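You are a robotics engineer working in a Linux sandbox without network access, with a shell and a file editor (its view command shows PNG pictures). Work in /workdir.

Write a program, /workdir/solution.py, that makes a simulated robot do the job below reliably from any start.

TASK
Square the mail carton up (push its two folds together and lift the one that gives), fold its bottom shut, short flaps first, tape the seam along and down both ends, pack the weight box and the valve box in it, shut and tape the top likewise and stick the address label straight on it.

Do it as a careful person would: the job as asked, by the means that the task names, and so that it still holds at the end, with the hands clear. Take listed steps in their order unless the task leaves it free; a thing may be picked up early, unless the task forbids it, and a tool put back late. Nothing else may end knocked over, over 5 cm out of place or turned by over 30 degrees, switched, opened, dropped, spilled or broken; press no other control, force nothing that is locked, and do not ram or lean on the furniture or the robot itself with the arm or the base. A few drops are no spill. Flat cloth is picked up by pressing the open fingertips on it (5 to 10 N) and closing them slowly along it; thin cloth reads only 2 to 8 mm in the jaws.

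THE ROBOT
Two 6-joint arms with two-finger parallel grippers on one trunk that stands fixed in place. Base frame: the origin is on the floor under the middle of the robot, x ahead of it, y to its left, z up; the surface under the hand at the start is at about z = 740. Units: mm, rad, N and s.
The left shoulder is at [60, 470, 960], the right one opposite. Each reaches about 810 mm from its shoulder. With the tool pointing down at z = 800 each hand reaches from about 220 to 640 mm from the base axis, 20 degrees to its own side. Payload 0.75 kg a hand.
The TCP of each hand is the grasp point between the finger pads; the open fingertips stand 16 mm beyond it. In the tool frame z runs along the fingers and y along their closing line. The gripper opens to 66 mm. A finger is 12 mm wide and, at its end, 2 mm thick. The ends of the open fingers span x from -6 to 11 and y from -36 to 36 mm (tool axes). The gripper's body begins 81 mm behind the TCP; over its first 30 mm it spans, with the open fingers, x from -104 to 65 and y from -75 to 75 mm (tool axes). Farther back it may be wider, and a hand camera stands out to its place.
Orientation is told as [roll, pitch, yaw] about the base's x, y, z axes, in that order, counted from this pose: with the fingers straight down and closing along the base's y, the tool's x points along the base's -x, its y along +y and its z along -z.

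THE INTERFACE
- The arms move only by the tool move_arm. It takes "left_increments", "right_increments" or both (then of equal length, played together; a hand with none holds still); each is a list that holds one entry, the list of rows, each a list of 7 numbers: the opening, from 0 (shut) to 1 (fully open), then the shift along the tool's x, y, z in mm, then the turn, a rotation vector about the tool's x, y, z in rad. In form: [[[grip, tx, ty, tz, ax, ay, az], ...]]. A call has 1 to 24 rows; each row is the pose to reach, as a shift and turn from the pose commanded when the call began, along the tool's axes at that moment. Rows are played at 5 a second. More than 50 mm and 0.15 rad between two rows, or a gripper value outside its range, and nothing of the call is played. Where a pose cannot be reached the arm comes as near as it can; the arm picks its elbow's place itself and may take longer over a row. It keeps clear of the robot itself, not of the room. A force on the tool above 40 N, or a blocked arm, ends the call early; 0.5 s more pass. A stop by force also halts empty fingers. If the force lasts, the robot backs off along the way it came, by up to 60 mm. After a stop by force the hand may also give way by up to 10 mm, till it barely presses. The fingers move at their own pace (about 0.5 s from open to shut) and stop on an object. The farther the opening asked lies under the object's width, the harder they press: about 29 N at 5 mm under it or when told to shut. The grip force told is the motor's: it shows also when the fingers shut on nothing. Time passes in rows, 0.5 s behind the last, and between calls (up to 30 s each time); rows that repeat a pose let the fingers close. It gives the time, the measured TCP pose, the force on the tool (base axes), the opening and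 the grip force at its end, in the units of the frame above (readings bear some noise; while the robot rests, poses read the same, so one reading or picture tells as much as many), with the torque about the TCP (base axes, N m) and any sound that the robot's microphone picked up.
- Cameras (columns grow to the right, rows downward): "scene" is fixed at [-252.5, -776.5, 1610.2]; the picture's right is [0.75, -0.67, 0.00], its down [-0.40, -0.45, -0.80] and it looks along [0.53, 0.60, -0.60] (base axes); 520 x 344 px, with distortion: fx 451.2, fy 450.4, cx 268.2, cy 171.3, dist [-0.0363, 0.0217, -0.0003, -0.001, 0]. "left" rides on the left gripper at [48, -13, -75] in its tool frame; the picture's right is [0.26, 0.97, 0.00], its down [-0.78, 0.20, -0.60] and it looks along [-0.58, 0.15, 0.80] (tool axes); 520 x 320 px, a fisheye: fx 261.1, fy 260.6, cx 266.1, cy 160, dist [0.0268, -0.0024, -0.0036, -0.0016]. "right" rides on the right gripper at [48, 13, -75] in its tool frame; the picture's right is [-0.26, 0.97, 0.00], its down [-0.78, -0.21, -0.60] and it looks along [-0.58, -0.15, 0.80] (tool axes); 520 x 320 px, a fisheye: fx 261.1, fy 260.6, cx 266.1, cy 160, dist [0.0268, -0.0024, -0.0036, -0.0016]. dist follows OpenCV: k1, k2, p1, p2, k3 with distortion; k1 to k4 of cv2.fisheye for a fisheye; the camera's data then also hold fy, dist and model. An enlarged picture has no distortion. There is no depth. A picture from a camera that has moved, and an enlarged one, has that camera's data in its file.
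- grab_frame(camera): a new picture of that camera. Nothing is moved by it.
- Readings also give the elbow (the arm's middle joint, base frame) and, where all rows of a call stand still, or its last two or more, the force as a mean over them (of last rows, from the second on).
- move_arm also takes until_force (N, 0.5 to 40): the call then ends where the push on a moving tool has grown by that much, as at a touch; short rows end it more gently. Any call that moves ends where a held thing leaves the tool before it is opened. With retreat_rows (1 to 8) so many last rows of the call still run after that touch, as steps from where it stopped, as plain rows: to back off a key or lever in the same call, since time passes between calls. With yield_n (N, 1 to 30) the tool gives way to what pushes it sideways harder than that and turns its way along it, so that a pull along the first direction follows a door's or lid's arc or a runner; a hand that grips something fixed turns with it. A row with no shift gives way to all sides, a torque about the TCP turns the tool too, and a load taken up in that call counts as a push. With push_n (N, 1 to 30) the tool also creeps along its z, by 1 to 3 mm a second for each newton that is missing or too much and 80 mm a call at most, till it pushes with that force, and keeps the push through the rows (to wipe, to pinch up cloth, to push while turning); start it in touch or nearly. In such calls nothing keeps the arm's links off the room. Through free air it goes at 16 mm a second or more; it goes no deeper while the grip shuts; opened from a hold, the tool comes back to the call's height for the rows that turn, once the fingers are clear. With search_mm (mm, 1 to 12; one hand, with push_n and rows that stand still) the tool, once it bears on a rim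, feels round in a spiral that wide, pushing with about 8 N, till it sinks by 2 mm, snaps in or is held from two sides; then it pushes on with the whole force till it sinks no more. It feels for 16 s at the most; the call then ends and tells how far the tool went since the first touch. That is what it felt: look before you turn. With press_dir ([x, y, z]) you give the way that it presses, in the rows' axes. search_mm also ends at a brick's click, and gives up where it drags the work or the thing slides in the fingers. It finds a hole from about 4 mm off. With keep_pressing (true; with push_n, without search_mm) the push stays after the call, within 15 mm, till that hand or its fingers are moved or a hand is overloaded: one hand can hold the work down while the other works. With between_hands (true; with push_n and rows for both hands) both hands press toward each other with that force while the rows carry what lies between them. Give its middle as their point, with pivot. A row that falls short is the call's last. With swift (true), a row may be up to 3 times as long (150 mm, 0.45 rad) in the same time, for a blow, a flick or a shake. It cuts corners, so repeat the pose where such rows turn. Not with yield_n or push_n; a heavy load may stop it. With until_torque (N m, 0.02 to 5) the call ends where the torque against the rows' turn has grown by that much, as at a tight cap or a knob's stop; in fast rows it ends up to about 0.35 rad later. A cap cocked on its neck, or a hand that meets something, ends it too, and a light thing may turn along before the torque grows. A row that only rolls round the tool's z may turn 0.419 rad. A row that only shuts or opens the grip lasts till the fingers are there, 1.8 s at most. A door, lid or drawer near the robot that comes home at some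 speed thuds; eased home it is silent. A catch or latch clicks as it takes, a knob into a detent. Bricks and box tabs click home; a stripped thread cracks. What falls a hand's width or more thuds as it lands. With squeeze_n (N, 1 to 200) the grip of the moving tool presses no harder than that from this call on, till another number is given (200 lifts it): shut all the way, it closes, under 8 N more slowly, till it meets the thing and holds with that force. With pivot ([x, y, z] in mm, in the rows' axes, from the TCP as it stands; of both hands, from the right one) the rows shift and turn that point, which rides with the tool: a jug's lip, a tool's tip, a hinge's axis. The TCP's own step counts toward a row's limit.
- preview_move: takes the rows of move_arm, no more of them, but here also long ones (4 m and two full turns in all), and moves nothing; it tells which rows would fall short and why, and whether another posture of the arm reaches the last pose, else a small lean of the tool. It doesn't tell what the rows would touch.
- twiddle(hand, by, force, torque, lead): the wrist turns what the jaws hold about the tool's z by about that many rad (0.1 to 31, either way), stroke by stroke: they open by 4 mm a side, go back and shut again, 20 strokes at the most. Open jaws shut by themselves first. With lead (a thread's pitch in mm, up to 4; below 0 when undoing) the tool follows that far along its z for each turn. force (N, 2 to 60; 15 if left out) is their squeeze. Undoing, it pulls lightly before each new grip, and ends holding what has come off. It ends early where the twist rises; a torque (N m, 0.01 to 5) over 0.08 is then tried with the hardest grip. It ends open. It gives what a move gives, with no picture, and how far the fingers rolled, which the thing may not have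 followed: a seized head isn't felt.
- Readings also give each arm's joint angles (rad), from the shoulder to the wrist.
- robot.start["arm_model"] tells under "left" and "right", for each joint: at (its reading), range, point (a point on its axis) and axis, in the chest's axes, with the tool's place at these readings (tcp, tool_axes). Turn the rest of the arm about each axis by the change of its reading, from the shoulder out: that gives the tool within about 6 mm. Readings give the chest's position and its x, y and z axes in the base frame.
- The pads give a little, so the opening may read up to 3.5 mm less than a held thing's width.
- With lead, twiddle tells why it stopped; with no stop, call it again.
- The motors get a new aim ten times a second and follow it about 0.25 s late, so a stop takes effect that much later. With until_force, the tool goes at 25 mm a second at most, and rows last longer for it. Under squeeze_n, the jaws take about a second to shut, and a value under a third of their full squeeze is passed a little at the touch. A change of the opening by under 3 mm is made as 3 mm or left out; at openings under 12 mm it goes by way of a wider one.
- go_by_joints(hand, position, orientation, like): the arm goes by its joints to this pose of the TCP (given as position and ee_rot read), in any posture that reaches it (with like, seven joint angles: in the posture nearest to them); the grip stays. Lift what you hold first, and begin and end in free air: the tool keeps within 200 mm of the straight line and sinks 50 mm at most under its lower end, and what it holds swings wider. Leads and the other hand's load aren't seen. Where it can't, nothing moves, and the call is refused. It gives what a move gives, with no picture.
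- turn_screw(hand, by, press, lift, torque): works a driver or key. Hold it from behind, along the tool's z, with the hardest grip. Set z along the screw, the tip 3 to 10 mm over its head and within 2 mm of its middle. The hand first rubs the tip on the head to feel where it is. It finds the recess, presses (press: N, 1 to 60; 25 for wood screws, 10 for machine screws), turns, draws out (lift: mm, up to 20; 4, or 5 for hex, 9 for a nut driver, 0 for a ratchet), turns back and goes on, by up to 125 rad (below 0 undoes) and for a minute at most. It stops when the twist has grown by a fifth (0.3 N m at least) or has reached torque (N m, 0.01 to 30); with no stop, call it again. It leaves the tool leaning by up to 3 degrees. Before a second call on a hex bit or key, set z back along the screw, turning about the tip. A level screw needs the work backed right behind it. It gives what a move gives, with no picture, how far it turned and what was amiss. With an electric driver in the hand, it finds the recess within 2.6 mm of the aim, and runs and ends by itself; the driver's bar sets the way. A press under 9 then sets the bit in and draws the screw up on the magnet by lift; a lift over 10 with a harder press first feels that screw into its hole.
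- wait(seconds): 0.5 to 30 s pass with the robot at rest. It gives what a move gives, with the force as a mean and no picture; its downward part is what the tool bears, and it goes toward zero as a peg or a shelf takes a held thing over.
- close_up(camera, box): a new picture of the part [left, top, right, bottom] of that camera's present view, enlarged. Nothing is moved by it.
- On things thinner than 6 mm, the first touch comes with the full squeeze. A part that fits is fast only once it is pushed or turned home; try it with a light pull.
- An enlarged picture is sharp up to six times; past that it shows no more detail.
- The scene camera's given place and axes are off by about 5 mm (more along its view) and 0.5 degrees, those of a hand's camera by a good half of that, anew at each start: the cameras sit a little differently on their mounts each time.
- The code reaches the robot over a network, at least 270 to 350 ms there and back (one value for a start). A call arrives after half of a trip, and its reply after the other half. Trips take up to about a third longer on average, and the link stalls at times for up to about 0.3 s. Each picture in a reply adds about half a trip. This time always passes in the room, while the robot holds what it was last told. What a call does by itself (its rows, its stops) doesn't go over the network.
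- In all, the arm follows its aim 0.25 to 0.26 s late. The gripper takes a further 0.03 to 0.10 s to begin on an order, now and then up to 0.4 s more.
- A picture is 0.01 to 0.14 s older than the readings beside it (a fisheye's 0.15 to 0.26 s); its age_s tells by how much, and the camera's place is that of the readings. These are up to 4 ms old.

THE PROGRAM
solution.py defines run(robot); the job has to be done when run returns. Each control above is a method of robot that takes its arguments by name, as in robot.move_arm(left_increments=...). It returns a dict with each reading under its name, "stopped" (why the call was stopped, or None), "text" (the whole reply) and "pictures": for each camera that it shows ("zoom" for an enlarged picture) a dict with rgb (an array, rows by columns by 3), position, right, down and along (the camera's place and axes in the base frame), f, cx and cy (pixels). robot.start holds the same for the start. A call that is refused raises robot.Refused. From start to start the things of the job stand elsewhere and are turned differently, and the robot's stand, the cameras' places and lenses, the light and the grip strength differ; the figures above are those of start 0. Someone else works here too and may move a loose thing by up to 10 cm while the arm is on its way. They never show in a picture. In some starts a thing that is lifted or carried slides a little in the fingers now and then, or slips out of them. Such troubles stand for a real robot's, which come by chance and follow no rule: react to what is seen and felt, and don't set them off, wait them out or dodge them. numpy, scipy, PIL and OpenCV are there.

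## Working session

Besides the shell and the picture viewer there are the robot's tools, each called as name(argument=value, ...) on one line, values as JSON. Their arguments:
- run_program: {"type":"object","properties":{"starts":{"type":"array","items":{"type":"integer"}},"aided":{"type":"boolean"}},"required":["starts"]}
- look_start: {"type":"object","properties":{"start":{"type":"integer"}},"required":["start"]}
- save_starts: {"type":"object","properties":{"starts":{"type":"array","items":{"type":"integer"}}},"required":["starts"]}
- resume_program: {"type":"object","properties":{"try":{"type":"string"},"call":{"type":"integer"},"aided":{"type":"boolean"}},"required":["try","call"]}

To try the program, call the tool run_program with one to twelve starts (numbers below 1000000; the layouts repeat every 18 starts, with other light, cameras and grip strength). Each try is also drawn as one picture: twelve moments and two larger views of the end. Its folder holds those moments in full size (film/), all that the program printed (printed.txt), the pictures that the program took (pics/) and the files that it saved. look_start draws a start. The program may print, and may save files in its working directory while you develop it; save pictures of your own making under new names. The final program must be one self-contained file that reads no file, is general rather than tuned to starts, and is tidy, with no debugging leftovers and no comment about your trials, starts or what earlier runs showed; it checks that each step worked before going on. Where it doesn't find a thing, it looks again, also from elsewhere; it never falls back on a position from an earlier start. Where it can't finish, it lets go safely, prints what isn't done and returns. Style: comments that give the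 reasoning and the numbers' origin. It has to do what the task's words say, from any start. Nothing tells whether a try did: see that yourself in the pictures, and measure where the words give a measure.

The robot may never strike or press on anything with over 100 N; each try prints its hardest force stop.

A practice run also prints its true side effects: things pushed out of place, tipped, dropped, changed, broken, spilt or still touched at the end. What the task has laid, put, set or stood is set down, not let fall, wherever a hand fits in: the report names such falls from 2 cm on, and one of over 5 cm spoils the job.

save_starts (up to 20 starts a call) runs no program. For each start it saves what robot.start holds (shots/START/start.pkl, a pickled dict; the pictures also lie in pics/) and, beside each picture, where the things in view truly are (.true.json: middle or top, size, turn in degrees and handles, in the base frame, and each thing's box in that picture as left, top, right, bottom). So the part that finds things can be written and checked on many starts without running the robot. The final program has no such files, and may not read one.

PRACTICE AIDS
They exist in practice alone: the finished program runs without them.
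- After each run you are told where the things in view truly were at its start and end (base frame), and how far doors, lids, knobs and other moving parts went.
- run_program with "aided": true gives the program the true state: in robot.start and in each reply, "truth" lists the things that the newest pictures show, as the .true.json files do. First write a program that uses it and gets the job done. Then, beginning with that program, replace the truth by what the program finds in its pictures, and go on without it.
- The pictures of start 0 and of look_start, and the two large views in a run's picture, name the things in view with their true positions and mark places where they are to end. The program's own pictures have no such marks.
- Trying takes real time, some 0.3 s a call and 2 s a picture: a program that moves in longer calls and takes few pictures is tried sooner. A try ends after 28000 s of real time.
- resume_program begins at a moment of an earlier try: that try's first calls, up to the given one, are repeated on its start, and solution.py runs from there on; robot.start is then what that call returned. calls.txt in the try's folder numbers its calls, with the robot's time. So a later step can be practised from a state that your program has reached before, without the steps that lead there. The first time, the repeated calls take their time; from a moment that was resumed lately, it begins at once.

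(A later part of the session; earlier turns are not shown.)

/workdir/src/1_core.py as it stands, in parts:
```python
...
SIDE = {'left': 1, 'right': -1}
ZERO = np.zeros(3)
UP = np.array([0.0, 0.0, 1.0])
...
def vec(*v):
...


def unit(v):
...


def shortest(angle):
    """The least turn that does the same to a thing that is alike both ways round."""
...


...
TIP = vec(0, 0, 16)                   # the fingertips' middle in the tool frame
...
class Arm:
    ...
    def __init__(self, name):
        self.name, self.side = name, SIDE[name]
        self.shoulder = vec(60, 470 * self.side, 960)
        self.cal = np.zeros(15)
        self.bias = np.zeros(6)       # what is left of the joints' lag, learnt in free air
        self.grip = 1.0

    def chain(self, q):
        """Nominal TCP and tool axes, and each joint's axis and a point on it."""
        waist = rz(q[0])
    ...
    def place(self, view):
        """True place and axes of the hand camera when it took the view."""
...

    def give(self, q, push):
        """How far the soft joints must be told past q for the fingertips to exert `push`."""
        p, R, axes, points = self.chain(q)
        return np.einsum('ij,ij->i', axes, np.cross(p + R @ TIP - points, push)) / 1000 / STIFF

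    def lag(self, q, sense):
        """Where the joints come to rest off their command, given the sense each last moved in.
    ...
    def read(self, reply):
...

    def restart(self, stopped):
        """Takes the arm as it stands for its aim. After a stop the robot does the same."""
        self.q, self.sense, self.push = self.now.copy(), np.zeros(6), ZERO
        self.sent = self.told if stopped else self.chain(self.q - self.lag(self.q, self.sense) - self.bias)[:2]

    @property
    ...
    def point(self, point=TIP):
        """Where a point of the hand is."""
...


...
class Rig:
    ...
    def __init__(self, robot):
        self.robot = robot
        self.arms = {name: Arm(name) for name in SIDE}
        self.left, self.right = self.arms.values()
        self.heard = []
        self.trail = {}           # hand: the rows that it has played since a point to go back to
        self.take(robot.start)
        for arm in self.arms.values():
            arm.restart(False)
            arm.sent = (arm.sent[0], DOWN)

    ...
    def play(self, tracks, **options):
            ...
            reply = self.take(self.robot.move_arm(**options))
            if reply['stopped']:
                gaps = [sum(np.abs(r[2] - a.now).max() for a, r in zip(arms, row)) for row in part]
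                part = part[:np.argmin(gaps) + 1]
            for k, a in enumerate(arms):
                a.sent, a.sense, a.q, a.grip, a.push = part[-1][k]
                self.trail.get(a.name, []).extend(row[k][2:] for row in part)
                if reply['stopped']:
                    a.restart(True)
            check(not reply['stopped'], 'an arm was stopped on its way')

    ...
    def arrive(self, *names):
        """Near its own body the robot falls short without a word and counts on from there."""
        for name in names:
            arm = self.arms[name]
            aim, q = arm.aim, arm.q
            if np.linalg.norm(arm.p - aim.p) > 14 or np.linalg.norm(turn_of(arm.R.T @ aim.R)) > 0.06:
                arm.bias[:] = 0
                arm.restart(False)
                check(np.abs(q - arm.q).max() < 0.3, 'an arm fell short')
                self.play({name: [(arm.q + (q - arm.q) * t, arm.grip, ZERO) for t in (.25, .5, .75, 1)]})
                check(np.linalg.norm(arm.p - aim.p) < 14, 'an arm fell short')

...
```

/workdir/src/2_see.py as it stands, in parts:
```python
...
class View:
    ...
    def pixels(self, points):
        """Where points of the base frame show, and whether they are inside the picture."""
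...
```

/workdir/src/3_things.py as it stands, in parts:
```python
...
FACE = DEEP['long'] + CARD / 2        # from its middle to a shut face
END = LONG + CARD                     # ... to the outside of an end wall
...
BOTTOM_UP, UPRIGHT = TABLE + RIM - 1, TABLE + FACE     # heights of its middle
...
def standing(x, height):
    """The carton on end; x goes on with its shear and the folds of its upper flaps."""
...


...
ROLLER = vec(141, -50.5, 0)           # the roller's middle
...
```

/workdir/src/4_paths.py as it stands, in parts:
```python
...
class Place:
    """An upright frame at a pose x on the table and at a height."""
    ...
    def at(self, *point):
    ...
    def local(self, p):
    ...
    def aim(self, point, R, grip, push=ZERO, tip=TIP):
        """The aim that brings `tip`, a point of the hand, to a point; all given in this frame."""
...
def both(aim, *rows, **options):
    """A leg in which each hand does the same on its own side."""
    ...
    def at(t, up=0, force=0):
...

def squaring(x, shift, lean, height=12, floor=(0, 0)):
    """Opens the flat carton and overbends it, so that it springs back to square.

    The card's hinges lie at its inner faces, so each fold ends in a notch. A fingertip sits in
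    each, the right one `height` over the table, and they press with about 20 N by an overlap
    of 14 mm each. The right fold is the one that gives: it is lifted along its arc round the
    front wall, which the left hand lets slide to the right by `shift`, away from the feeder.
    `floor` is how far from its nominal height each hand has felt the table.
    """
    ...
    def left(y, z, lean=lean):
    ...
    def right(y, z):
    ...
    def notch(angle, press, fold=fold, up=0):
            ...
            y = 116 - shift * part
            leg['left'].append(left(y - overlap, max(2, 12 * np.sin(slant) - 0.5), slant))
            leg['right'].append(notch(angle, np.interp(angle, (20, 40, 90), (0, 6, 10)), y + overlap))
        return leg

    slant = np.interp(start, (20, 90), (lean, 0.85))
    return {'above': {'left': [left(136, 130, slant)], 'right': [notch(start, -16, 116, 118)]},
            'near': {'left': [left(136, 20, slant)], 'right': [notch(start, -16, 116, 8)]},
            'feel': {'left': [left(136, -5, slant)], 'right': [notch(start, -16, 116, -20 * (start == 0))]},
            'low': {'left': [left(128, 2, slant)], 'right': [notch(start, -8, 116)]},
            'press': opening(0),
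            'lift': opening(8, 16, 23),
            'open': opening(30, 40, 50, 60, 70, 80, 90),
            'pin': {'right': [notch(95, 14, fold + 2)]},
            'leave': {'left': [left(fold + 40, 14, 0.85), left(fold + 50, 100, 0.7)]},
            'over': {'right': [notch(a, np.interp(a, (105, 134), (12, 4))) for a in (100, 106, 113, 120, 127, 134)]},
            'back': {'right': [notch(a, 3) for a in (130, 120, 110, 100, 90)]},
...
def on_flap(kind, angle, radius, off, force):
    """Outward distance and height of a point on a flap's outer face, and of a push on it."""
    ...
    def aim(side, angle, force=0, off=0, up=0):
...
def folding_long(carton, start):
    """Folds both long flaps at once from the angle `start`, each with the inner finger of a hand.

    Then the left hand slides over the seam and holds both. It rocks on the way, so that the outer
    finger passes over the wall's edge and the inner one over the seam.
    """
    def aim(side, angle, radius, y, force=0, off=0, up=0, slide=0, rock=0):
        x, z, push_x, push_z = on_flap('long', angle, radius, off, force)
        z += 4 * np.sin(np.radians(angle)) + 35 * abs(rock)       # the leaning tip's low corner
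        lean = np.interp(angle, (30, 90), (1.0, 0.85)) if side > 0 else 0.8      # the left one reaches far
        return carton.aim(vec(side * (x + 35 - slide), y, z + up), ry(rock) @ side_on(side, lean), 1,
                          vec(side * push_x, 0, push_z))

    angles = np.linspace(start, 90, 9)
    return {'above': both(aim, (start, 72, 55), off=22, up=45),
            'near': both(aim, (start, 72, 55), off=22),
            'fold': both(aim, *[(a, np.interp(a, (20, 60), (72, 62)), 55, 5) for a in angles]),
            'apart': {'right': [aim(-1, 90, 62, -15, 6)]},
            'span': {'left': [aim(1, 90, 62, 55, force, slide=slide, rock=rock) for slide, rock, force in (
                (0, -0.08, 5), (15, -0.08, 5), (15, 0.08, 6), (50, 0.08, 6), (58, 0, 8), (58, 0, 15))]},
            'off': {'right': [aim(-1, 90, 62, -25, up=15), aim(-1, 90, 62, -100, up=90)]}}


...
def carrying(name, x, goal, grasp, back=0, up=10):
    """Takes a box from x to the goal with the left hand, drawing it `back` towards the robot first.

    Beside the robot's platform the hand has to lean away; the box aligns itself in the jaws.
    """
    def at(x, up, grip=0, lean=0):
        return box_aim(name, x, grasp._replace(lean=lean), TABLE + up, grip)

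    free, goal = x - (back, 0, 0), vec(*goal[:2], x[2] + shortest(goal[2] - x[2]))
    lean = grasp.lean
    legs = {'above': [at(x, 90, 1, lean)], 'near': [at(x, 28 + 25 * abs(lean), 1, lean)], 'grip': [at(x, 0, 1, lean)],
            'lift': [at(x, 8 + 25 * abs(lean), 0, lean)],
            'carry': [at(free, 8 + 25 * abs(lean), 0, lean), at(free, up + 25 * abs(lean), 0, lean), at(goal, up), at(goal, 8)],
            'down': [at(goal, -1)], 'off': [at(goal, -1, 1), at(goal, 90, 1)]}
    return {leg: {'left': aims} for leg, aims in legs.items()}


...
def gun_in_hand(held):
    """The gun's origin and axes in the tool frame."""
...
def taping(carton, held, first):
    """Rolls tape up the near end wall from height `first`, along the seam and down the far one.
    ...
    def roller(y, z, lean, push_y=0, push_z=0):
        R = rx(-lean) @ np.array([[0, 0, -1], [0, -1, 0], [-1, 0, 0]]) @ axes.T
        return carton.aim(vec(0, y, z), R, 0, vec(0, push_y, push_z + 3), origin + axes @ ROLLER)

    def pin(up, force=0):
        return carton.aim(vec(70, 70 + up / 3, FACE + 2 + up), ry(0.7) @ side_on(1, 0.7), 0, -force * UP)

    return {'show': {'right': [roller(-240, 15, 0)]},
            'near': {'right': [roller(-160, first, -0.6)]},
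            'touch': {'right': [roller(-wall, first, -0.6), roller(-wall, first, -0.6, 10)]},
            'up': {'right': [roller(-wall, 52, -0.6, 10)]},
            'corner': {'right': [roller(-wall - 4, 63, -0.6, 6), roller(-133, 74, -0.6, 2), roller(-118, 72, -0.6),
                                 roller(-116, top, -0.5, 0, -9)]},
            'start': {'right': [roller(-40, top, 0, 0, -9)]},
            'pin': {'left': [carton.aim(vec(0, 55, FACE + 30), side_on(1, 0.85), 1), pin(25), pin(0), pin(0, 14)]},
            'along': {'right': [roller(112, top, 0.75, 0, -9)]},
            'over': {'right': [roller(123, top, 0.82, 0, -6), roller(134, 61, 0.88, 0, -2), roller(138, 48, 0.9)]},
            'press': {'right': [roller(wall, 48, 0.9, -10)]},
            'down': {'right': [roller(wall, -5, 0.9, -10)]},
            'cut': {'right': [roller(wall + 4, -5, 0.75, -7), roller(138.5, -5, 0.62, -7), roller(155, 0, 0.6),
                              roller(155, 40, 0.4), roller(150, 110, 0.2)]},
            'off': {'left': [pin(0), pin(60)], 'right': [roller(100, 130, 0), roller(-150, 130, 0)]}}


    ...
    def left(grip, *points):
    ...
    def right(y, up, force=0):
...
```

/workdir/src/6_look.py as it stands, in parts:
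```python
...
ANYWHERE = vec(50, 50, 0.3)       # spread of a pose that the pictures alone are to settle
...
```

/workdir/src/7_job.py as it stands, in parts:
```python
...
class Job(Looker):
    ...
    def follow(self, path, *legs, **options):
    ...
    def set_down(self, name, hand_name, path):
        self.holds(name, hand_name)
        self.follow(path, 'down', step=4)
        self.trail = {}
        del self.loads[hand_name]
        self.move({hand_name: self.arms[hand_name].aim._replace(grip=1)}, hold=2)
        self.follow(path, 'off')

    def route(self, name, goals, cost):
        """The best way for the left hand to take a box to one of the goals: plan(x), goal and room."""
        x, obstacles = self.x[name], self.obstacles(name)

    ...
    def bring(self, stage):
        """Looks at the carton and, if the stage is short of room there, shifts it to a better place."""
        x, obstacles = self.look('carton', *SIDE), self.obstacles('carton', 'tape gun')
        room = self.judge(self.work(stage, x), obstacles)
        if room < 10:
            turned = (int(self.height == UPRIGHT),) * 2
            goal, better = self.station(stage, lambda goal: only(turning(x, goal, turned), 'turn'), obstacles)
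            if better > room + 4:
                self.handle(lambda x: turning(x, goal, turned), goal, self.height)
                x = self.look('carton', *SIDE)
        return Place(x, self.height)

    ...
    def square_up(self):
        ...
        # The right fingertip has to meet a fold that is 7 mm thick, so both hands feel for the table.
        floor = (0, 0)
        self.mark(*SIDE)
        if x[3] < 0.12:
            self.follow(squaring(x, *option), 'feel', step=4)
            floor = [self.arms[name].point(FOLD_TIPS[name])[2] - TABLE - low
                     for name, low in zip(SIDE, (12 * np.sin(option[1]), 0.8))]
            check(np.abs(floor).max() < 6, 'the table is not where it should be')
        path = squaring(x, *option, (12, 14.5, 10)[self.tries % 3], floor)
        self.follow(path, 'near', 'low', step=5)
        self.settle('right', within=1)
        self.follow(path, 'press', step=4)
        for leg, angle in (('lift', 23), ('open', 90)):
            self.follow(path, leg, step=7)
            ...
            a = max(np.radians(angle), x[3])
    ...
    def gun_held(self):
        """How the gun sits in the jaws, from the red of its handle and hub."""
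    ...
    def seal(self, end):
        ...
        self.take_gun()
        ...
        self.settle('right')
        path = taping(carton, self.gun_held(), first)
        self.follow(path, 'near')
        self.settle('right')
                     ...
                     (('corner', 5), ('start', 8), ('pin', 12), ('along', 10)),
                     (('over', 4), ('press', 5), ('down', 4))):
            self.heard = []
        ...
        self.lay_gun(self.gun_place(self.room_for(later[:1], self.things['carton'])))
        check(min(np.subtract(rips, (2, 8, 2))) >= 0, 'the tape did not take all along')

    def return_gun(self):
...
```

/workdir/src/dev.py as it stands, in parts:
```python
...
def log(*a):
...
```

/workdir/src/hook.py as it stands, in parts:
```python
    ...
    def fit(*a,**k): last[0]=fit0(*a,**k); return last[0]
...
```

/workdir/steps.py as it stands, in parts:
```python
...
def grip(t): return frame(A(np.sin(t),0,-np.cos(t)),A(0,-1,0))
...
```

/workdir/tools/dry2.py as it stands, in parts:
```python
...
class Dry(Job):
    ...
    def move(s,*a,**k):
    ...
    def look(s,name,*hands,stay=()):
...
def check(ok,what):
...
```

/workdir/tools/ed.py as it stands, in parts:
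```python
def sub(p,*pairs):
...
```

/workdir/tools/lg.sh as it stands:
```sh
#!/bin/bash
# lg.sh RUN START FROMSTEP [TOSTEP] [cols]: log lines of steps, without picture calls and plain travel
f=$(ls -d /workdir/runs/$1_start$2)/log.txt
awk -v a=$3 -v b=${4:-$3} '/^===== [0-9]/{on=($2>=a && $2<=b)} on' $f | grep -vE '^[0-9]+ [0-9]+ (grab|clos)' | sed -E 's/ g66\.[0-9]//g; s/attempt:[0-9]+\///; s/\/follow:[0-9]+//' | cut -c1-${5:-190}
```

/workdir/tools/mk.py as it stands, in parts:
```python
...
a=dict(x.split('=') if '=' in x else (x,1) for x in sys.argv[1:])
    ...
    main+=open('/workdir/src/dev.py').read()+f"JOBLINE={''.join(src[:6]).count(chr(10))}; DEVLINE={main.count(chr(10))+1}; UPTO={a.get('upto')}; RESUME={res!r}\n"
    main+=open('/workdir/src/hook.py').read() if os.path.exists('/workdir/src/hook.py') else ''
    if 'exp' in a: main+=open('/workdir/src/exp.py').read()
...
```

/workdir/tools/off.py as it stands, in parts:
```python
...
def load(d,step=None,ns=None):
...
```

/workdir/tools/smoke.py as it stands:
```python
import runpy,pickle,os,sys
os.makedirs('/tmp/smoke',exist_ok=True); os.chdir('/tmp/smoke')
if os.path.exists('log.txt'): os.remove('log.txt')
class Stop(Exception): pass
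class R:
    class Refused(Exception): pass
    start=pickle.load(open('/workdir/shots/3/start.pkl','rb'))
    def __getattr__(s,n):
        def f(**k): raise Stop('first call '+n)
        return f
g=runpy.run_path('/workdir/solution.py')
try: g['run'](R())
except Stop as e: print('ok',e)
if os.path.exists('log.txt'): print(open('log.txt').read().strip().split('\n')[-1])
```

View /workdir/pics/m.png

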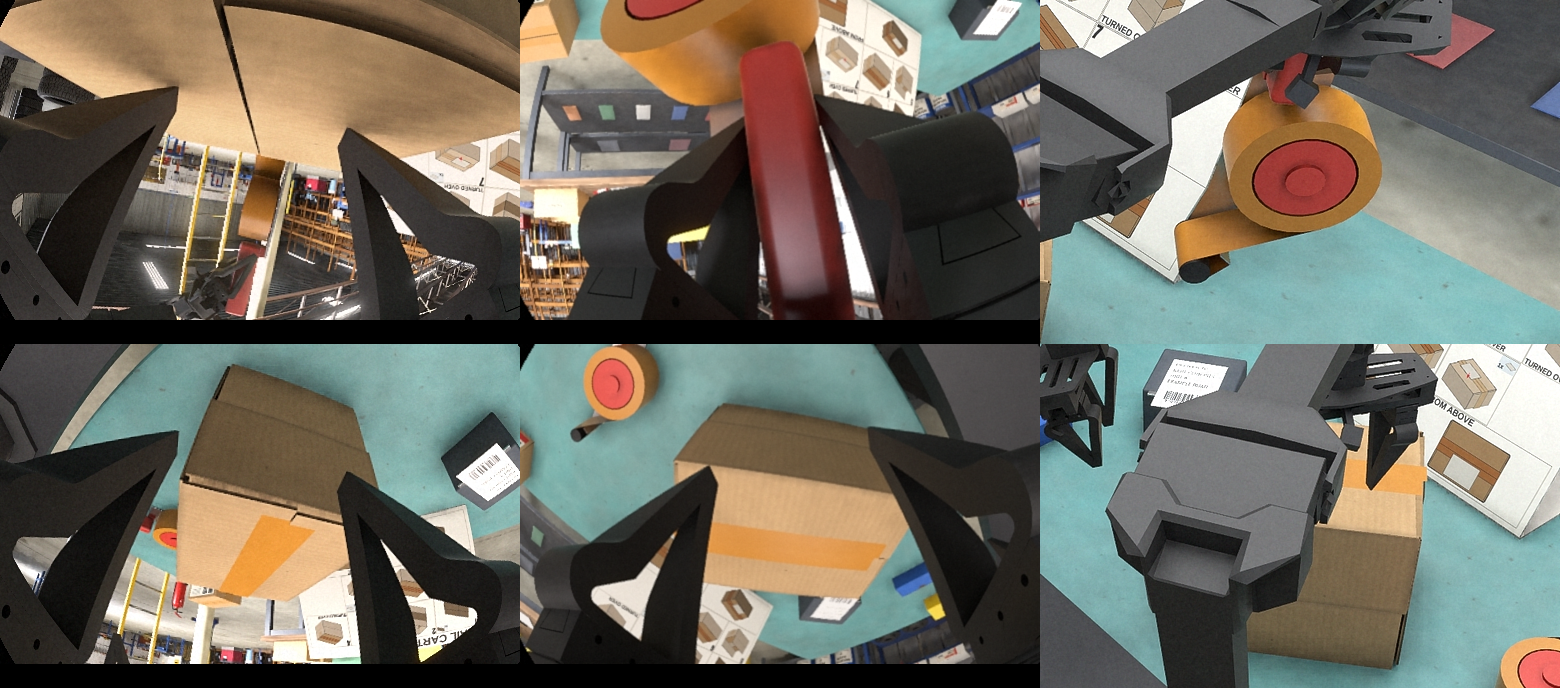

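```bash
cd /workdir && cat > tools/unf.py <<'E'
"""unf.py RUN n1,n2.. : unfolded near wall / top / far wall of each view, pose from the truth"""
from off import *
def kpose(new):
    P=[];Q=[]
    for k,t in new.items():
        w=k.split()
        if k=='mail carton': P.append(vec(0,0,-86.75)); Q.append(t['centre'])
        elif w[:2]==['mail','carton'] and w[2]!='inside':
            p={'left':vec(0,121.75,0),'right':vec(0,-121.75,0),'front':vec(0,0,-86.75),'back':vec(0,0,86.75)}[w[2]]
            if w[3]=='wall': P.append(p); Q.append(t['centre'])
            else: P.append(p+vec((47 if p[1] else 51)*(1 if w[3]=='top' else -1),0,0)); Q.append(t['pivot'])
    P,Q=np.array(P),np.array(Q); R=Rotation.align_vectors(Q-Q.mean(0),P-P.mean(0))[0].as_matrix()
    return Q.mean(0)-R@P.mean(0),R
def unfold(v,c,half=70):
    s,x=np.meshgrid(np.arange(-END-110,END+110),np.arange(-half,half)); s=s.ravel()
    P=np.column_stack([x.ravel(),np.clip(s,-END,END),FACE-np.maximum(abs(s)-END,0)]); N=np.where((abs(s)>END)[:,None],np.outer(np.sign(s),(0,1,0)),UP)@c.R.T
    P=c.p+P@c.R.T; uv,ok=v.pixels(P); ok&=(unit(v.place()[0]-P)*N).sum(1)>.1
    o=cv2.remap(v.rgb,*np.float32(uv.T).reshape(2,2*half,-1),cv2.INTER_LINEAR)*ok.reshape(2*half,-1,1).astype(np.uint8)
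    for k in (110,int(110+2*END)): o[:8,k]=o[-8:,k]=255
    for k in range(0,110,20): o[:4,110-k]=o[:4,int(110+2*END)+k]=255
    return o
if __name__=='__main__':
    ims=[]
    for run,ns in zip(sys.argv[1::2],sys.argv[2::2]):
        V,M,T=load(run,ns=eval('['+ns+']')); new={}
        for v in V: new.update(v.truth)
        p,R=kpose(new); y=R[:,1]; x=np.r_[p[:2],shortest(np.arctan2(-y[0],y[1])),0,[1.57]*3]; h=UPRIGHT if p[2]<830 else BOTTOM_UP
        f=fit(V,lambda x:[standing(x,h)],x,np.r_[ANYWHERE,.05,.01,.01,.01]); ims+=[unfold(v,Place(f.x,h)) for v in V]
    ims+=[ims[0]*0]*(-len(ims)%3); cv2.imwrite('/workdir/pics/m.png',np.vstack([np.hstack(ims[i:i+3]) for i in range(0,len(ims),3)])[...,::-1])
E
cd tools && python3 unf.py 071_start0 241,242,243,253,254,255,264,265,266; cd ..; grep -n "def tape" -A62 steps.py | cut -c1-210 | head -90
```

```text
178:def tape(b):
179-    K,S=stand(b); g=lambda *a,**k:gun(K,S,*a,**k); L=-.6
180-    def go(tag,*w,**k):
181-        need(b.path(right=list(w),**k)); log(tag,b.last['text'].count('rip,')+b.last['text'].count('rip\n'),'K',S.T@(kpose(b)[0]-K),'ro',S.T@(b.Rt.p-b.Rt.R@RT.T@(GP-RO)-K),b.Rt.gap)
182-    need(b.jgo(right=g(-200,70,-.2)[:3])); need(b.path(right=[g(-155,5,L)])); b.settle('right')
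183-    go('touch',g(-135.5,5,L),g(-135.5,5,L,(10,0)),step=5)
184-    go('up',g(-135.5,52,L,(10,0)),step=4)
185-    go('corner',g(-135.5,63,L,(6,0)),g(-133,74,L,(2,0)),g(-118,72,L),g(-116,65,-.5,(0,-9)),step=5)
186-    go('top',g(-40,65,0,(0,-9)),step=8)
187-    need(b.path(left=[(b.L.aim[0]+A(0,0,25),None,None),side(K,S,25),side(K,S,0),side(K,S,0,14)],step=12))
188-    go('top',g(112,65,.75,(0,-9)),step=10)
189-    go('over',g(123,65,.85,(0,-6)),g(134,61,.92,(0,-2)),g(138,48,.95,(0,0)),step=4)
190-    go('press',g(135.5,48,.95,(-10,0)),step=5)
191-    go('down',g(135.5,-5,.95,(-10,0)),step=4)
192-    go('cut',g(135.5,-5,.75,(-7,0)),g(138.5,-5,.62,(-7,0)),g(155,0,.6),g(155,40,.4),g(150,110,.2),step=8)
193-    need(b.path(left=[side(K,S,0),side(K,S,60)],right=[g(100,130,0),g(-150,130,0)])); b.zoom(K+A(0,0,50),200)
```

View /workdir/pics/m.png

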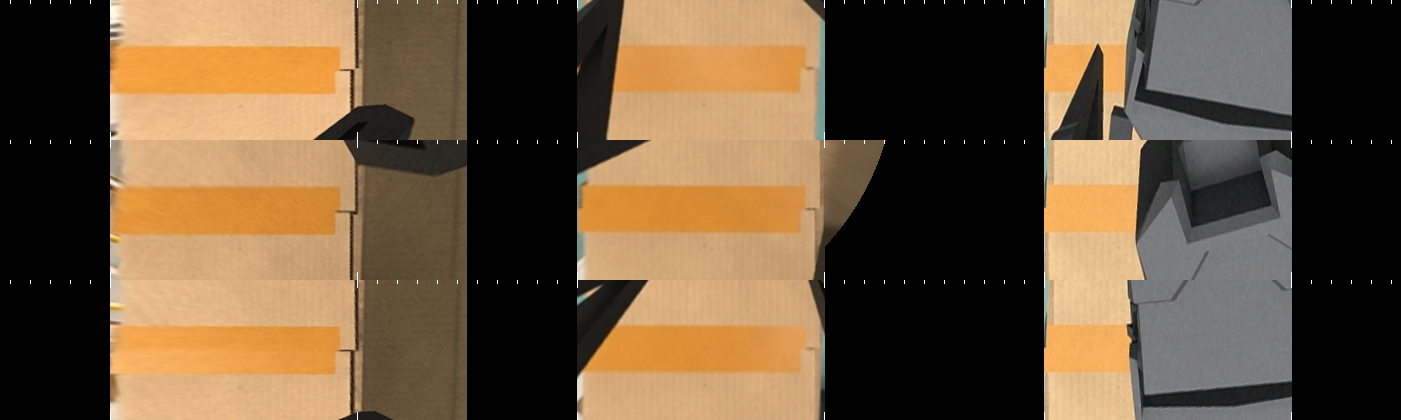

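```bash
cd /workdir && grep -B9 "fell short" runs/071_start10/log.txt | cut -c1-130; grep -E "square_up:259" runs/071_start10/log.txt | cut -c1-200; grep -A8 "^104 " runs/071_start10/log.txt | head -3 | cut -c1-100
```

```text
152 388 recover:509/rest:35 r[332 -556 1054] e[-2 -1 2] F[1 1 -5] g65.9 | C[356, -199, 742] y0 t0 bb0 bt0 rb-0 rt-0
153 393 attempt:514/square_up:243 l[172 -110 945] e[0 1 13] F[-2 13 -1] g65.9 | C[356, -199, 742] y0 t0 bb0 bt0 fb0 ft0 lb0 lt0 lw
154 396 attempt:514/square_up:243 r[220 -425 1002] e[-4 -3 3] F[6 2 4] g65.9
155 396 grab:left attempt:514/square_up:243
156 396 grab:right attempt:514/square_up:243
157 396 clos:scene attempt:514/square_up:243
@ look carton [358 -200 -1 2] err [2.1 -0.7 -0.6] n829 w0.00 s0.3 | C[356, -199, 742] y0 t0 bb0 bt0 fb0 ft0 lb0 lt0 lw2 rb-0 rt-0
158 402 attempt:514/square_up:251 l[361 -50 899] e[0 0 0] F[1 -2 4] g39.0 | C[356, -199, 742] y0 t0 bb0 fb0 ft0 lb0 lt0 lw2 rb-0 r
159 403 attempt:514/square_up:251 l[357 -50 867] e[-3 2 -15] F[-7 10 0] g39.0
@ TROUBLE an arm fell short ['square_up:251', 'approach:-147', 'travel:-156', 'swing:-1112', 'arrive:-1100', 'check:-1384']
147 376 square_up:259/follow:27 l[362 -55 758] e[0 0 0] F[-3 4 4] g39.1 r[358 -478 766] e[0 0 0] F[-2 0 9] g65.2 STOPPED stopped in row 8 (right hand): the force on the tool passed its limit at 40 N (
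@ TROUBLE an arm was stopped on its way ['square_up:259', 'follow:27', 'move:-1121', 'play:-1150', 'check:-1384']
178 442 square_up:259/follow:27 l[361 -55 758] e[0 0 0] F[-3 3 5] g40.3 r[357 -478 766] e[0 0 0] F[-1 0 10] g65.2 STOPPED stopped in row 8 (right hand): the force on the tool passed its limit at 40 N 
@ TROUBLE an arm was stopped on its way ['square_up:259', 'follow:27', 'move:-1121', 'play:-1150', 'check:-1384']
200 487 square_up:259/follow:27 l[364 -57 758] e[0 0 0] F[0 1 5] g39.5 r[361 -478 766] e[0 0 0] F[-1 0 9] g65.2 STOPPED stopped in row 8 (right hand): the force on the tool passed its limit at 40 N (t
@ TROUBLE an arm was stopped on its way ['square_up:259', 'follow:27', 'move:-1121', 'play:-1150', 'check:-1384']
104 270 lay_out:236/follow:27 l[377 -55 765] e[-1 0 -1] F[5 -8 16] g39.7 r[300 -247 770] e[2 0 4] F[
105 276 lay_out:236/follow:27 l[282 -73 765] e[9 7 -1] F[9 -10 4] g40.3 r[319 -279 770] e[-3 3 4] F[
106 279 lay_out:238/follow:27 l[274 -79 875] e[1 0 0] F[0 0 -4] g39.7 r[321 -282 876] e[-2 0 0] F[0 
```

```bash
cd /workdir && python3 - <<'E'
import sys; sys.path.insert(0,'tools')
from ed import *
sub('1_core.py',
"""        self.grip = 1.0

    def chain""","""        self.grip = 1.0
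        self.tip = TIP                # the point of the hand that pushes

    def chain""",
"for the fingertips to exert `push`","for the hand's tip to exert `push`",
"np.cross(p + R @ TIP - points, push)","np.cross(p + R @ self.tip - points, push)",
'''    def restart(self, stopped):
        """Takes the arm as it stands for its aim. After a stop the robot does the same."""
        self.q, self.sense, self.push = self.now.copy(), np.zeros(6), ZERO
        self.sent = self.told if stopped else self.chain(self.q - self.lag(self.q, self.sense) - self.bias)[:2]
''','''    def restart(self, sense=np.zeros(6)):
        """Takes the arm as it stands for its aim. After a stop the robot does the same."""
        self.q, self.sense, self.push, self.bias = self.now.copy(), sense, ZERO, np.zeros(6)
        self.sent = self.chain(self.q - self.lag(self.q, sense))[:2]
''',
"            arm.restart(False)\n            arm.sent","            arm.restart()\n            arm.sent",
"a.restart(True)","a.restart()",
"                arm.bias[:] = 0\n                arm.restart(False)\n","                arm.restart(arm.sense)\n")
sub('4_paths.py',
"height=12, floor","height=11, floor",
"'feel': {'left': [left(136, -5, slant)], 'right': [notch(start, -16, 116, -20 * (start == 0))]},",
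"'feel': {'left': [left(136, -3, slant)], 'right': [right(-305.5, -3.5)]},",
# long flaps
"""    return {'above': both(aim, (start, 72, 55), off=22, up=45),
            'near': both(aim, (start, 72, 55), off=22),
            'fold': both(aim, *[(a, np.interp(a, (20, 60), (72, 62)), 55, 5) for a in angles]),
            'apart': {'right': [aim(-1, 90, 62, -15, 6)]},
            'span': {'left': [aim(1, 90, 62, 55, force, slide=slide, rock=rock) for slide, rock, force in (""",
"""    return {'above': both(aim, (start,), off=22, up=45),
            'near': both(aim, (start,), off=22),
            'fold': both(aim, *[(a, 5) for a in angles]),
            'apart': {'right': [aim(-1, 90, 6, back=90)]},
            'span': {'left': [aim(1, 90, force, slide=slide, rock=rock) for slide, rock, force in (""",
"'off': {'right': [aim(-1, 90, 62, -25, up=15), aim(-1, 90, 62, -100, up=90)]}}",
"'off': {'right': [aim(-1, 90, back=100, up=15), aim(-1, 90, back=175, up=90)]}}",
"""    def aim(side, angle, radius, y, force=0, off=0, up=0, slide=0, rock=0):
        x, z, push_x, push_z = on_flap('long', angle, radius, off, force)
""","""    def aim(side, angle, force=0, off=0, up=0, back=0, slide=0, rock=0):
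        x, z, push_x, push_z = on_flap('long', angle, np.interp(angle, (20, 60), (75, 62)), off, force)
        # The leaning fingers first touch with their flanks, 10 mm out each: in line, they turn nothing.
        y = 65 - 10 * side - back
""",
# boxes
"""    legs = {'above': [at(x, 90, 1, lean)], 'near': [at(x, 28 + 25 * abs(lean), 1, lean)], 'grip': [at(x, 0, 1, lean)],
""","""    grip = at(x, 0, 1, lean)
    near = grip._replace(p=grip.p - (28 + 35 * abs(lean)) * grip.R[:, 2])      # in along the fingers
    legs = {'above': [near._replace(p=near.p + 55 * UP)], 'near': [near], 'grip': [grip],
""",
# tape
"vec(0, push_y, push_z + 3), origin","vec(0, push_y, push_z + 2.5), origin",
"""            'over': {'right': [roller(123, top, 0.82, 0, -6), roller(134, 61, 0.88, 0, -2), roller(138, 48, 0.9)]},
            'press': {'right': [roller(wall, 48, 0.9, -10)]},
            'down': {'right': [roller(wall, -5, 0.9, -10)]},""",
"""            'over': {'right': [roller(120 + (wall - 120) * np.sin(a), 48 + (top - 48) * np.cos(a), 0.8 + 0.1 * np.sin(a),
                                      -9 * np.sin(a), -9 * np.cos(a)) for a in np.radians((0, 30, 60, 90))]},
            'down': {'right': [roller(wall, -5, 0.9, -9)]},""",
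"roller(-wall, first, -0.6, 10)]},\n            'up': {'right': [roller(-wall, 52, -0.6, 10)]},","roller(-wall, first, -0.6, 8)]},\n            'up': {'right': [roller(-wall, 52, -0.6, 8)]},",
"roller(-wall - 4, 63, -0.6, 6)","roller(-wall - 4, 63, -0.6, 5)")
sub('7_job.py',
"(12, 14.5, 10)[self.tries % 3]","(11, 9.5, 12.5)[self.tries % 3]",
"(('over', 4), ('press', 5), ('down', 4))","(('over', 4), ('down', 4))",
"""        path = taping(carton, self.gun_held(), first)
""","""        held = self.gun_held()
        path = taping(carton, held, first)
        origin, axes = gun_in_hand(held)
        self.right.tip = origin + axes @ ROLLER
""",
"""        self.follow(path, 'off')
        x = self.x['carton']
""","""        self.follow(path, 'off')
        self.move({'right': self.right.aim._replace(push=ZERO)})
        self.right.tip = TIP
        x = self.x['carton']
""",
"        check(min(np.subtract(rips, (2, 8, 2))) >= 0, 'the tape did not take all along')\n","        self.look('carton', *SIDE)\n")
s=open('src/hook.py').read()
s+='''    if 'EXP' in globals(): EXP(job,spy)
'''
open('src/hook.py','w').write(s)
E
cat > src/exp.py <<'E'
def EXP(job,spy):
    play=job.play
    def fine(tracks,**o):
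        if job.right.tip is TIP or 'left' in tracks: return play(tracks,**o)
        c=Place(job.x['carton'],job.height)
        for pt in tracks['right']:
            n=len(job.heard); play({'right':[pt]},**o); a=job.right; r=spy.pending[2]; spy.pending=None
            ro=c.local(a.point(a.tip)); am=c.local(a.aim.p+a.aim.R@a.tip)
            log('~' if len(job.heard)==n else '~~',spy.n,'aim',am[1:].round().astype(int),'ro',ro.round().astype(int),'F',(c.R.T@r['right_wrist_force']).round().astype(int)[1:],a.gap,*job.heard[n:])
    job.play=fine
E
python3 tools/mk.py upto=9 exp && python3 tools/smoke.py && tools/par.sh dry2.py 9 -- 0 10
```

```text
Stop: first call move_arm
L 0 cpu 19 robot 573 s  |4: B>400,-186,25 |6: B>410,-207,28 gun[-20 -20] gun[-20 -60] |7: U>400,-193,25 
L 10 cpu 101 robot 570 s  |1: v[300 355  0] g30,0.15,3.1,0 b0 u10 r11 w[365 220  0] g0,0.15,0,-0.25 b0 u10 r12 |2: drag[400 -156  13] (51s) |4: B>390,-186,22 |6: B>410,-207,28 gun[0 0] |7: U>370,-200,16 (32s)
```

run_program(starts=[3,10,5], aided=true)

```text
start 3: the program ran to its end; ended at 1017 s after 445 calls; force stops 0; side effects: none; picture: runs/072_start3/film.png
truly, at the start (base frame, mm): mail carton middle [390.0, -115.0, 742.0], turned -90.0 degrees; weight box middle [420.0, 183.0, 758.0], turned -107.0 degrees; mail carton inside top [345.0, -115.0, 828.0], turned -90.0 degrees; valve box middle [277.0, 147.0, 760.0], turned 64.0 degrees; address label middle [515.0, 130.0, 815.0], turned -90.0 degrees; mail carton left bottom flap middle [300.0, -80.0, 749.0], turned to 0.0 degrees (shut 90.0, open 0.0); label feeder middle [541.0, 130.0, 777.0], turned -90.0 degrees; mail carton front bottom flap middle [296.0, -115.0, 742.0], turned to 0.0 degrees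 (shut 90.0, open 0.0); mail carton left wall middle [390.0, -80.0, 749.0], turned to 2.0 degrees (shut 90.0, open 0.0); mail carton back bottom flap middle [296.0, -285.0, 752.0], turned to 0.0 degrees (shut 90.0, open 0.0); mail carton left top flap middle [480.0, -80.0, 749.0], turned to 0.0 degrees (shut 90.0, open 0.0); mail carton back wall middle [390.0, -285.0, 752.0], turned to 178.0 degrees (shut 90.0, open 0.0); mail carton front top flap middle [484.0, -115.0, 742.0], turned to 0.0 degrees (shut 90.0, open 0.0); mail carton back top flap middle [484.0, -285.0, 752.0], turned to 0.0 degrees (shut 90.0, open 0.0)
truly, at the end (base frame, mm): mail carton middle [345.0, -265.0, 876.0], turned -53.0 degrees; weight box middle [367.0, 261.0, 758.0], turned 180.0 degrees; mail carton inside top [414.0, -212.0, 921.0], turned -53.0 degrees; valve box middle [367.0, 440.0, 760.0], turned 1.0 degrees; address label middle [515.0, 130.0, 815.0], turned -90.0 degrees; red tape gun middle [374.0, -560.0, 769.0], turned 11.0 degrees; mail carton right bottom flap middle [462.0, -275.0, 920.0], turned to 94.8 degrees (shut 90.0, open 0.0); mail carton right wall middle [488.0, -310.0, 876.0], turned to 89.7 degrees (shut 90.0, open 0.0); mail carton front bottom flap middle [379.0, -239.0, 927.0], turned to 90.5 degrees (shut 90.0, open 0.0); mail carton right top flap middle [488.0, -310.0, 787.0], turned to 0.0 degrees (shut 90.0, open 0.0); mail carton front top flap middle [346.0, -264.0, 783.0], turned to 1.8 degrees (shut 90.0, open 0.0); mail carton back bottom flap middle [449.0, -187.0, 927.0], turned to 90.5 degrees (shut 90.0, open 0.0); mail carton left bottom flap middle [366.0, -150.0, 920.0], turned to 93.9 degrees (shut 90.0, open 0.0)
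truly, parts that move: mail carton left bottom flap turns from 90 (shut) to 0 (open) degrees: 0 at the start, 0 to 147.6 on the way, 93.9 at the end; mail carton front bottom flap turns from 90 (shut) to 0 (open) degrees: 0 at the start, 0 to 90.6 on the way, 90.5 at the end; mail carton left wall turns from 90 (shut) to 0 (open) degrees: 2 at the start, 2 to 135 on the way, 89.7 at the end; mail carton back bottom flap turns from 90 (shut) to 0 (open) degrees: 0 at the start, 0 to 90.6 on the way, 90.5 at the end; mail carton left top flap turns from 90 (shut) to 0 (open) degrees: 0 at the start, 0 to 0 on the way, -0 at the end; mail carton back wall turns from 90 (shut) to 0 (open) degrees: 178 at the start, 45 to 178 on the way, 90.3 at the end; mail carton front top flap turns from 90 (shut) to 0 (open) degrees: 0 at the start, 0 to 3.9 on the way, 1.8 at the end; mail carton back top flap turns from 90 (shut) to 0 (open) degrees: 0 at the start, -2.6 to 0.4 on the way, -0.8 at the end
Trouble: the weight box has moved.
Trouble: a place is out of reach.
Trouble: a place is out of reach.
Trouble: a place is out of reach.
Trouble: a place is out of reach.

start 10: the program ran to its end; ended at 366 s after 136 calls; force stops 2, the hardest at 40 N; side effects: mo carton is still touched; mo carton back is still touched; mo carton left is still touched; picture: runs/072_start10/film.png
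truly, at the start (base frame, mm): weight box middle [363.0, 66.0, 758.0], turned 84.0 degrees; mail carton inside top [392.0, -174.0, 828.0], turned -112.0 degrees; valve box middle [259.0, -11.0, 760.0], turned -98.0 degrees; address label middle [487.0, 87.0, 815.0], turned -77.0 degrees; label feeder middle [512.0, 92.0, 777.0], turned -77.0 degrees; mail carton left bottom flap middle [364.0, -124.0, 749.0], turned to 0.0 degrees (shut 90.0, open 0.0); mail carton back wall middle [369.0, -348.0, 752.0], turned to 178.0 degrees (shut 90.0, open 0.0); mail carton back bottom flap middle [282.0, -312.0, 752.0], turned to 0.0 degrees (shut 90.0, open 0.0); mail carton right wall middle [355.0, -380.0, 745.0], turned to 2.0 degrees (shut 90.0, open 0.0); mail carton back top flap middle [455.0, -383.0, 752.0], turned to 0.0 degrees (shut 90.0, open 0.0); mail carton left wall middle [447.0, -158.0, 749.0], turned to 2.0 degrees (shut 90.0, open 0.0); mail carton front bottom flap middle [347.0, -155.0, 742.0], turned to 0.0 degrees (shut 90.0, open 0.0); mail carton right bottom flap middle [272.0, -346.0, 745.0], turned to -0.0 degrees (shut 90.0, open 0.0); mail carton front top flap middle [520.0, -226.0, 742.0], turned to 0.0 degrees (shut 90.0, open 0.0); mail carton right top flap middle [438.0, -414.0, 745.0], turned to -0.0 degrees (shut 90.0, open 0.0); mail carton left top flap middle [530.0, -192.0, 749.0], turned to 0.0 degrees (shut 90.0, open 0.0)
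truly, at the end (base frame, mm): mail carton middle [361.0, -204.0, 742.0], turned -91.0 degrees; weight box middle [364.0, 219.0, 758.0], turned 0.0 degrees; mail carton inside top [317.0, -203.0, 829.0], turned -91.0 degrees; valve box middle [305.0, 351.0, 760.0], turned 180.0 degrees; address label middle [487.0, 87.0, 815.0], turned -77.0 degrees; mail carton right wall middle [357.0, -409.0, 745.0], turned to 2.3 degrees (shut 90.0, open 0.0); mail carton left wall middle [362.0, -169.0, 749.0], turned to 2.3 degrees (shut 90.0, open 0.0); mail carton back wall middle [357.0, -374.0, 752.0], turned to 177.7 degrees (shut 90.0, open 0.0); mail carton right top flap middle [446.0, -411.0, 745.0], turned to -0.0 degrees (shut 90.0, open 0.0); mail carton right bottom flap middle [267.0, -407.0, 745.0], turned to -0.0 degrees (shut 90.0, open 0.0); mail carton left top flap middle [452.0, -171.0, 749.0], turned to 0.0 degrees (shut 90.0, open 0.0); mail carton left bottom flap middle [272.0, -167.0, 749.0], turned to 0.3 degrees (shut 90.0, open 0.0); mail carton back top flap middle [451.0, -376.0, 752.0], turned to 0.0 degrees (shut 90.0, open 0.0); mail carton back bottom flap middle [264.0, -372.0, 752.0], turned to 0.4 degrees (shut 90.0, open 0.0); red tape gun middle [418.0, -604.0, 769.0], turned 23.0 degrees; mail carton front top flap middle [455.0, -206.0, 742.0], turned to 0.0 degrees (shut 90.0, open 0.0)
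truly, parts that move: mail carton left bottom flap turns from 90 (shut) to 0 (open) degrees: 0 at the start, 0 to 0.3 on the way, 0.3 at the end; mail carton back wall turns from 90 (shut) to 0 (open) degrees: 178 at the start, 177.4 to 178 on the way, 177.7 at the end; mail carton back bottom flap turns from 90 (shut) to 0 (open) degrees: 0 at the start, 0 to 0.5 on the way, 0.4 at the end; mail carton right wall turns from 90 (shut) to 0 (open) degrees: 2 at the start, 2 to 2.6 on the way, 2.3 at the end; mail carton back top flap turns from 90 (shut) to 0 (open) degrees: 0 at the start, 0 to 0 on the way, 0 at the end; mail carton left wall turns from 90 (shut) to 0 (open) degrees: 2 at the start, 2 to 2.6 on the way, 2.3 at the end; mail carton front bottom flap turns from 90 (shut) to 0 (open) degrees: 0 at the start, 0 to 0 on the way, 0 at the end; mail carton right bottom flap turns from 90 (shut) to 0 (open) degrees: -0 at the start, -0.1 to -0 on the way, -0 at the end
Trouble: the carton did not slide along.
Trouble: an arm was stopped on its way.

start 5: the program ran to its end; ended at 1150 s after 467 calls; force stops 0; side effects: none; picture: runs/072_start5/film.png
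truly, at the start (base frame, mm): mail carton middle [380.0, -94.0, 742.0], turned -75.0 degrees; weight box middle [400.0, 222.0, 758.0], turned -134.0 degrees; mail carton inside top [337.0, -105.0, 828.0], turned -75.0 degrees; valve box middle [362.0, 101.0, 760.0], turned 174.0 degrees; address label middle [637.0, 123.0, 815.0], turned -117.0 degrees; mail carton left bottom flap middle [284.0, -83.0, 749.0], turned to 0.0 degrees (shut 90.0, open 0.0); mail carton front bottom flap middle [289.0, -118.0, 742.0], turned to 0.0 degrees (shut 90.0, open 0.0); mail carton left wall middle [371.0, -60.0, 749.0], turned to 2.0 degrees (shut 90.0, open 0.0); mail carton back bottom flap middle [333.0, -282.0, 752.0], turned to 0.0 degrees (shut 90.0, open 0.0); mail carton back wall middle [424.0, -258.0, 752.0], turned to 178.0 degrees (shut 90.0, open 0.0); mail carton left top flap middle [458.0, -36.0, 749.0], turned to 0.0 degrees (shut 90.0, open 0.0); mail carton front top flap middle [471.0, -69.0, 742.0], turned to 0.0 degrees (shut 90.0, open 0.0); mail carton back top flap middle [515.0, -233.0, 752.0], turned to 0.0 degrees (shut 90.0, open 0.0); label feeder middle [660.0, 111.0, 777.0], turned -117.0 degrees
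truly, at the end (base frame, mm): mail carton middle [326.0, -250.0, 876.0], turned -55.0 degrees; weight box middle [366.0, 256.0, 758.0], turned 180.0 degrees; mail carton inside top [397.0, -201.0, 921.0], turned -55.0 degrees; valve box middle [363.0, 434.0, 760.0], turned -179.0 degrees; address label middle [637.0, 123.0, 815.0], turned -117.0 degrees; mail carton right bottom flap middle [442.0, -265.0, 920.0], turned to 93.8 degrees (shut 90.0, open 0.0); mail carton right wall middle [466.0, -301.0, 876.0], turned to 90.3 degrees (shut 90.0, open 0.0); mail carton front bottom flap middle [361.0, -226.0, 927.0], turned to 90.5 degrees (shut 90.0, open 0.0); red tape gun middle [531.0, -584.0, 769.0], turned 11.0 degrees; mail carton right top flap middle [466.0, -301.0, 787.0], turned to 0.0 degrees (shut 90.0, open 0.0); mail carton front top flap middle [327.0, -250.0, 783.0], turned to 1.7 degrees (shut 90.0, open 0.0); mail carton back bottom flap middle [433.0, -175.0, 927.0], turned to 90.5 degrees (shut 90.0, open 0.0); mail carton left bottom flap middle [352.0, -136.0, 920.0], turned to 94.4 degrees (shut 90.0, open 0.0)
truly, parts that move: mail carton left bottom flap turns from 90 (shut) to 0 (open) degrees: 0 at the start, 0 to 146.8 on the way, 94.4 at the end; mail carton front bottom flap turns from 90 (shut) to 0 (open) degrees: 0 at the start, 0 to 90.5 on the way, 90.5 at the end; mail carton left wall turns from 90 (shut) to 0 (open) degrees: 2 at the start, 2 to 134.5 on the way, 90.3 at the end; mail carton back bottom flap turns from 90 (shut) to 0 (open) degrees: 0 at the start, -0.2 to 90.6 on the way, 90.5 at the end; mail carton back wall turns from 90 (shut) to 0 (open) degrees: 178 at the start, 45.5 to 178 on the way, 89.7 at the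 end; mail carton left top flap turns from 90 (shut) to 0 (open) degrees: 0 at the start, 0 to 0 on the way, -0 at the end; mail carton front top flap turns from 90 (shut) to 0 (open) degrees: 0 at the start, -0.2 to 4.5 on the way, 1.7 at the end; mail carton back top flap turns from 90 (shut) to 0 (open) degrees: 0 at the start, -3.6 to 0.3 on the way, -1 at the end
Trouble: a place is out of reach.
Trouble: a place is out of reach.
Trouble: a place is out of reach.
Trouble: a place is out of reach.
```

```bash
cd /workdir; for s in 3 5; do grep -E "^~~|@ held" runs/072_start$s/log.txt | cut -c1-150 | sed 's/  */ /g;s/\[ /[/g'; tools/lg.sh 072 $s 6 6 | grep -E "fold:30[0-9] l.*K" | sed 's/.*| //' | tail -3; done; tools/lg.sh 072 10 3 3 170 | tail -12
```

```text
@ held [52.6 -52.2 -16.3 -4.4] n 90 w0.01 sig [0.5 0.5 0.1 0.5] est c [35.2 -16.3 38.8] h [-18.2 1.3 -31.1] true c [32. -20.5 39. ] h [-24. 
~~ 243 aim [-132 5] ro [0 -130 4] F [-9 -5] 21.7 rip
~~ 249 aim [-132 25] ro [-1 -125 21] F [-4 -10] 22.0 rip
~~ 254 aim [-132 44] ro [-1 -125 41] F [-4 -10] 22.0 rip
~~ 268 aim [-117 68] ro [-2 -121 62] F [-11 0] 21.7 rip
~~ 287 aim [-56 61] ro [-1 -56 62] F [-6 8] 21.7 snap rip
~~ 292 aim [-40 65] ro [-3 -40 62] F [-4 7] 21.7 rip
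~~ 298 aim [-16 57] ro [1 -16 62] F [-1 11] 21.7 rip
~~ 305 aim [19 52] ro [3 11 60] F [-5 6] 21.7 rip
~~ 310 aim [43 52] ro [1 35 57] F [-5 4] 22.0 rip
~~ 314 aim [64 54] ro [1 59 56] F [-5 1] 22.0 rip
~~ 317 aim [79 56] ro [-2 77 55] F [-7 -2] 22.0 rip
~~ 320 aim [95 60] ro [-4 97 55] F [-8 -3] 22.0 rip
~~ 340 aim [132 44] ro [2 111 58] F [3 5] 21.7 rip
~~ 343 aim [132 33] ro [3 107 52] F [4 7] 22.0 rip
~~ 353 aim [132 -5] ro [8 101 31] F [4 14] 26.2 rip
~~ 382 aim [150 110] ro [-1 152 110] F [-1 -10] 22.0 snap
K[414 -212 876] y37 t90 bb90 bt-1 fb89 ft2 lb90 lt-0 lw90 rb94 rt0
@ held [52.6 -52.4 -17. -3.6] n 215 w0.00 sig [0.3 0.5 0.1 0.4] est c [34.7 -17. 39.5] h [-18.7 0.6 -30.5] true c [33.6 -19.8 40.9] h [-23. 
~~ 217 aim [-132 17] ro [-2 -124 13] F [-6 -10] 22.3 rip
~~ 221 aim [-131 32] ro [-2 -124 27] F [-6 -10] 22.3 rip
~~ 226 aim [-132 52] ro [-3 -124 48] F [-6 -10] 22.3 rip
~~ 237 aim [-117 70] ro [-3 -120 66] F [-11 2] 21.8 rip
~~ 262 aim [-40 65] ro [-5 -40 63] F [-2 4] 21.8 snap rip
~~ 266 aim [-25 60] ro [-1 -27 63] F [-2 13] 21.8 rip
~~ 274 aim [14 52] ro [1 3 62] F [-5 8] 21.8 rip
~~ 280 aim [43 52] ro [1 31 57] F [-5 6] 22.4 rip
~~ 283 aim [58 53] ro [-1 49 55] F [-5 3] 22.4 rip
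~~ 287 aim [79 56] ro [-2 74 54] F [-7 -1] 22.4 rip
~~ 289 aim [90 59] ro [-4 88 53] F [-9 -2] 22.4 rip
~~ 309 aim [131 48] ro [-1 108 57] F [-6 0] 21.8 rip
~~ 313 aim [132 33] ro [2 104 48] F [6 8] 22.6 rip
~~ 324 aim [132 -5] ro [9 97 29] F [8 10] 27.0 rip
~~ 332 aim [155 0] ro [14 129 33] F [-9 10] 28.4 rip
K[402 -210 876] y29 t90 bb-0 bt0 fb0 ft-0 lb89 lt-0 lw88 rb93
K[405 -208 876] y34 t90 bb90 bt-0 fb90 ft1 lb90 lt-0 lw89 rb93 rt0
132 359 square_up:265 r[357 -472 776] e[-1 0 0] F[-2 0 -6] g65.9
133 360 square_up:265 r[359 -473 777] e[1 -2 1] F[-3 -1 -5] g65.9
134 361 square_up:265 r[360 -471 777] e[2 0 1] F[-8 2 2] g65.9
135 364 square_up:266 l[368 -74 758] e[0 0 0] F[1 -1 4] g40.7 r[364 -465 776] e[0 0 0] F[-3 0 -1] g65.9 STOPPED stopped in row 7 (left hand): the force on the tool passed
@ TROUBLE an arm was stopped on its way ['square_up:266', 'follow:27', 'move:-1124', 'play:-1153', 'check:-1388']
136 365 recover:503 l[369 -75 758] e[0 0 0] F[2 -2 4] g40.9 r[361 -466 775] e[0 0 0] F[0 -2 0] g65.9 STOPPED stopped in row 3 (left hand): the force on the tool passed it
===== FAILED     check(not reply['stopped'], 'an arm was stopped on its way')
    ~~~~~^^^^^^^^^^^^^^^^^^^^^^^^^^^^^^^^^^^^^^^^^^^^^^^^^^^^^^^
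  File "solution.py", line 29, in check
    raise Trouble(what)
<run_path>.Trouble: an arm was stopped on its way
```

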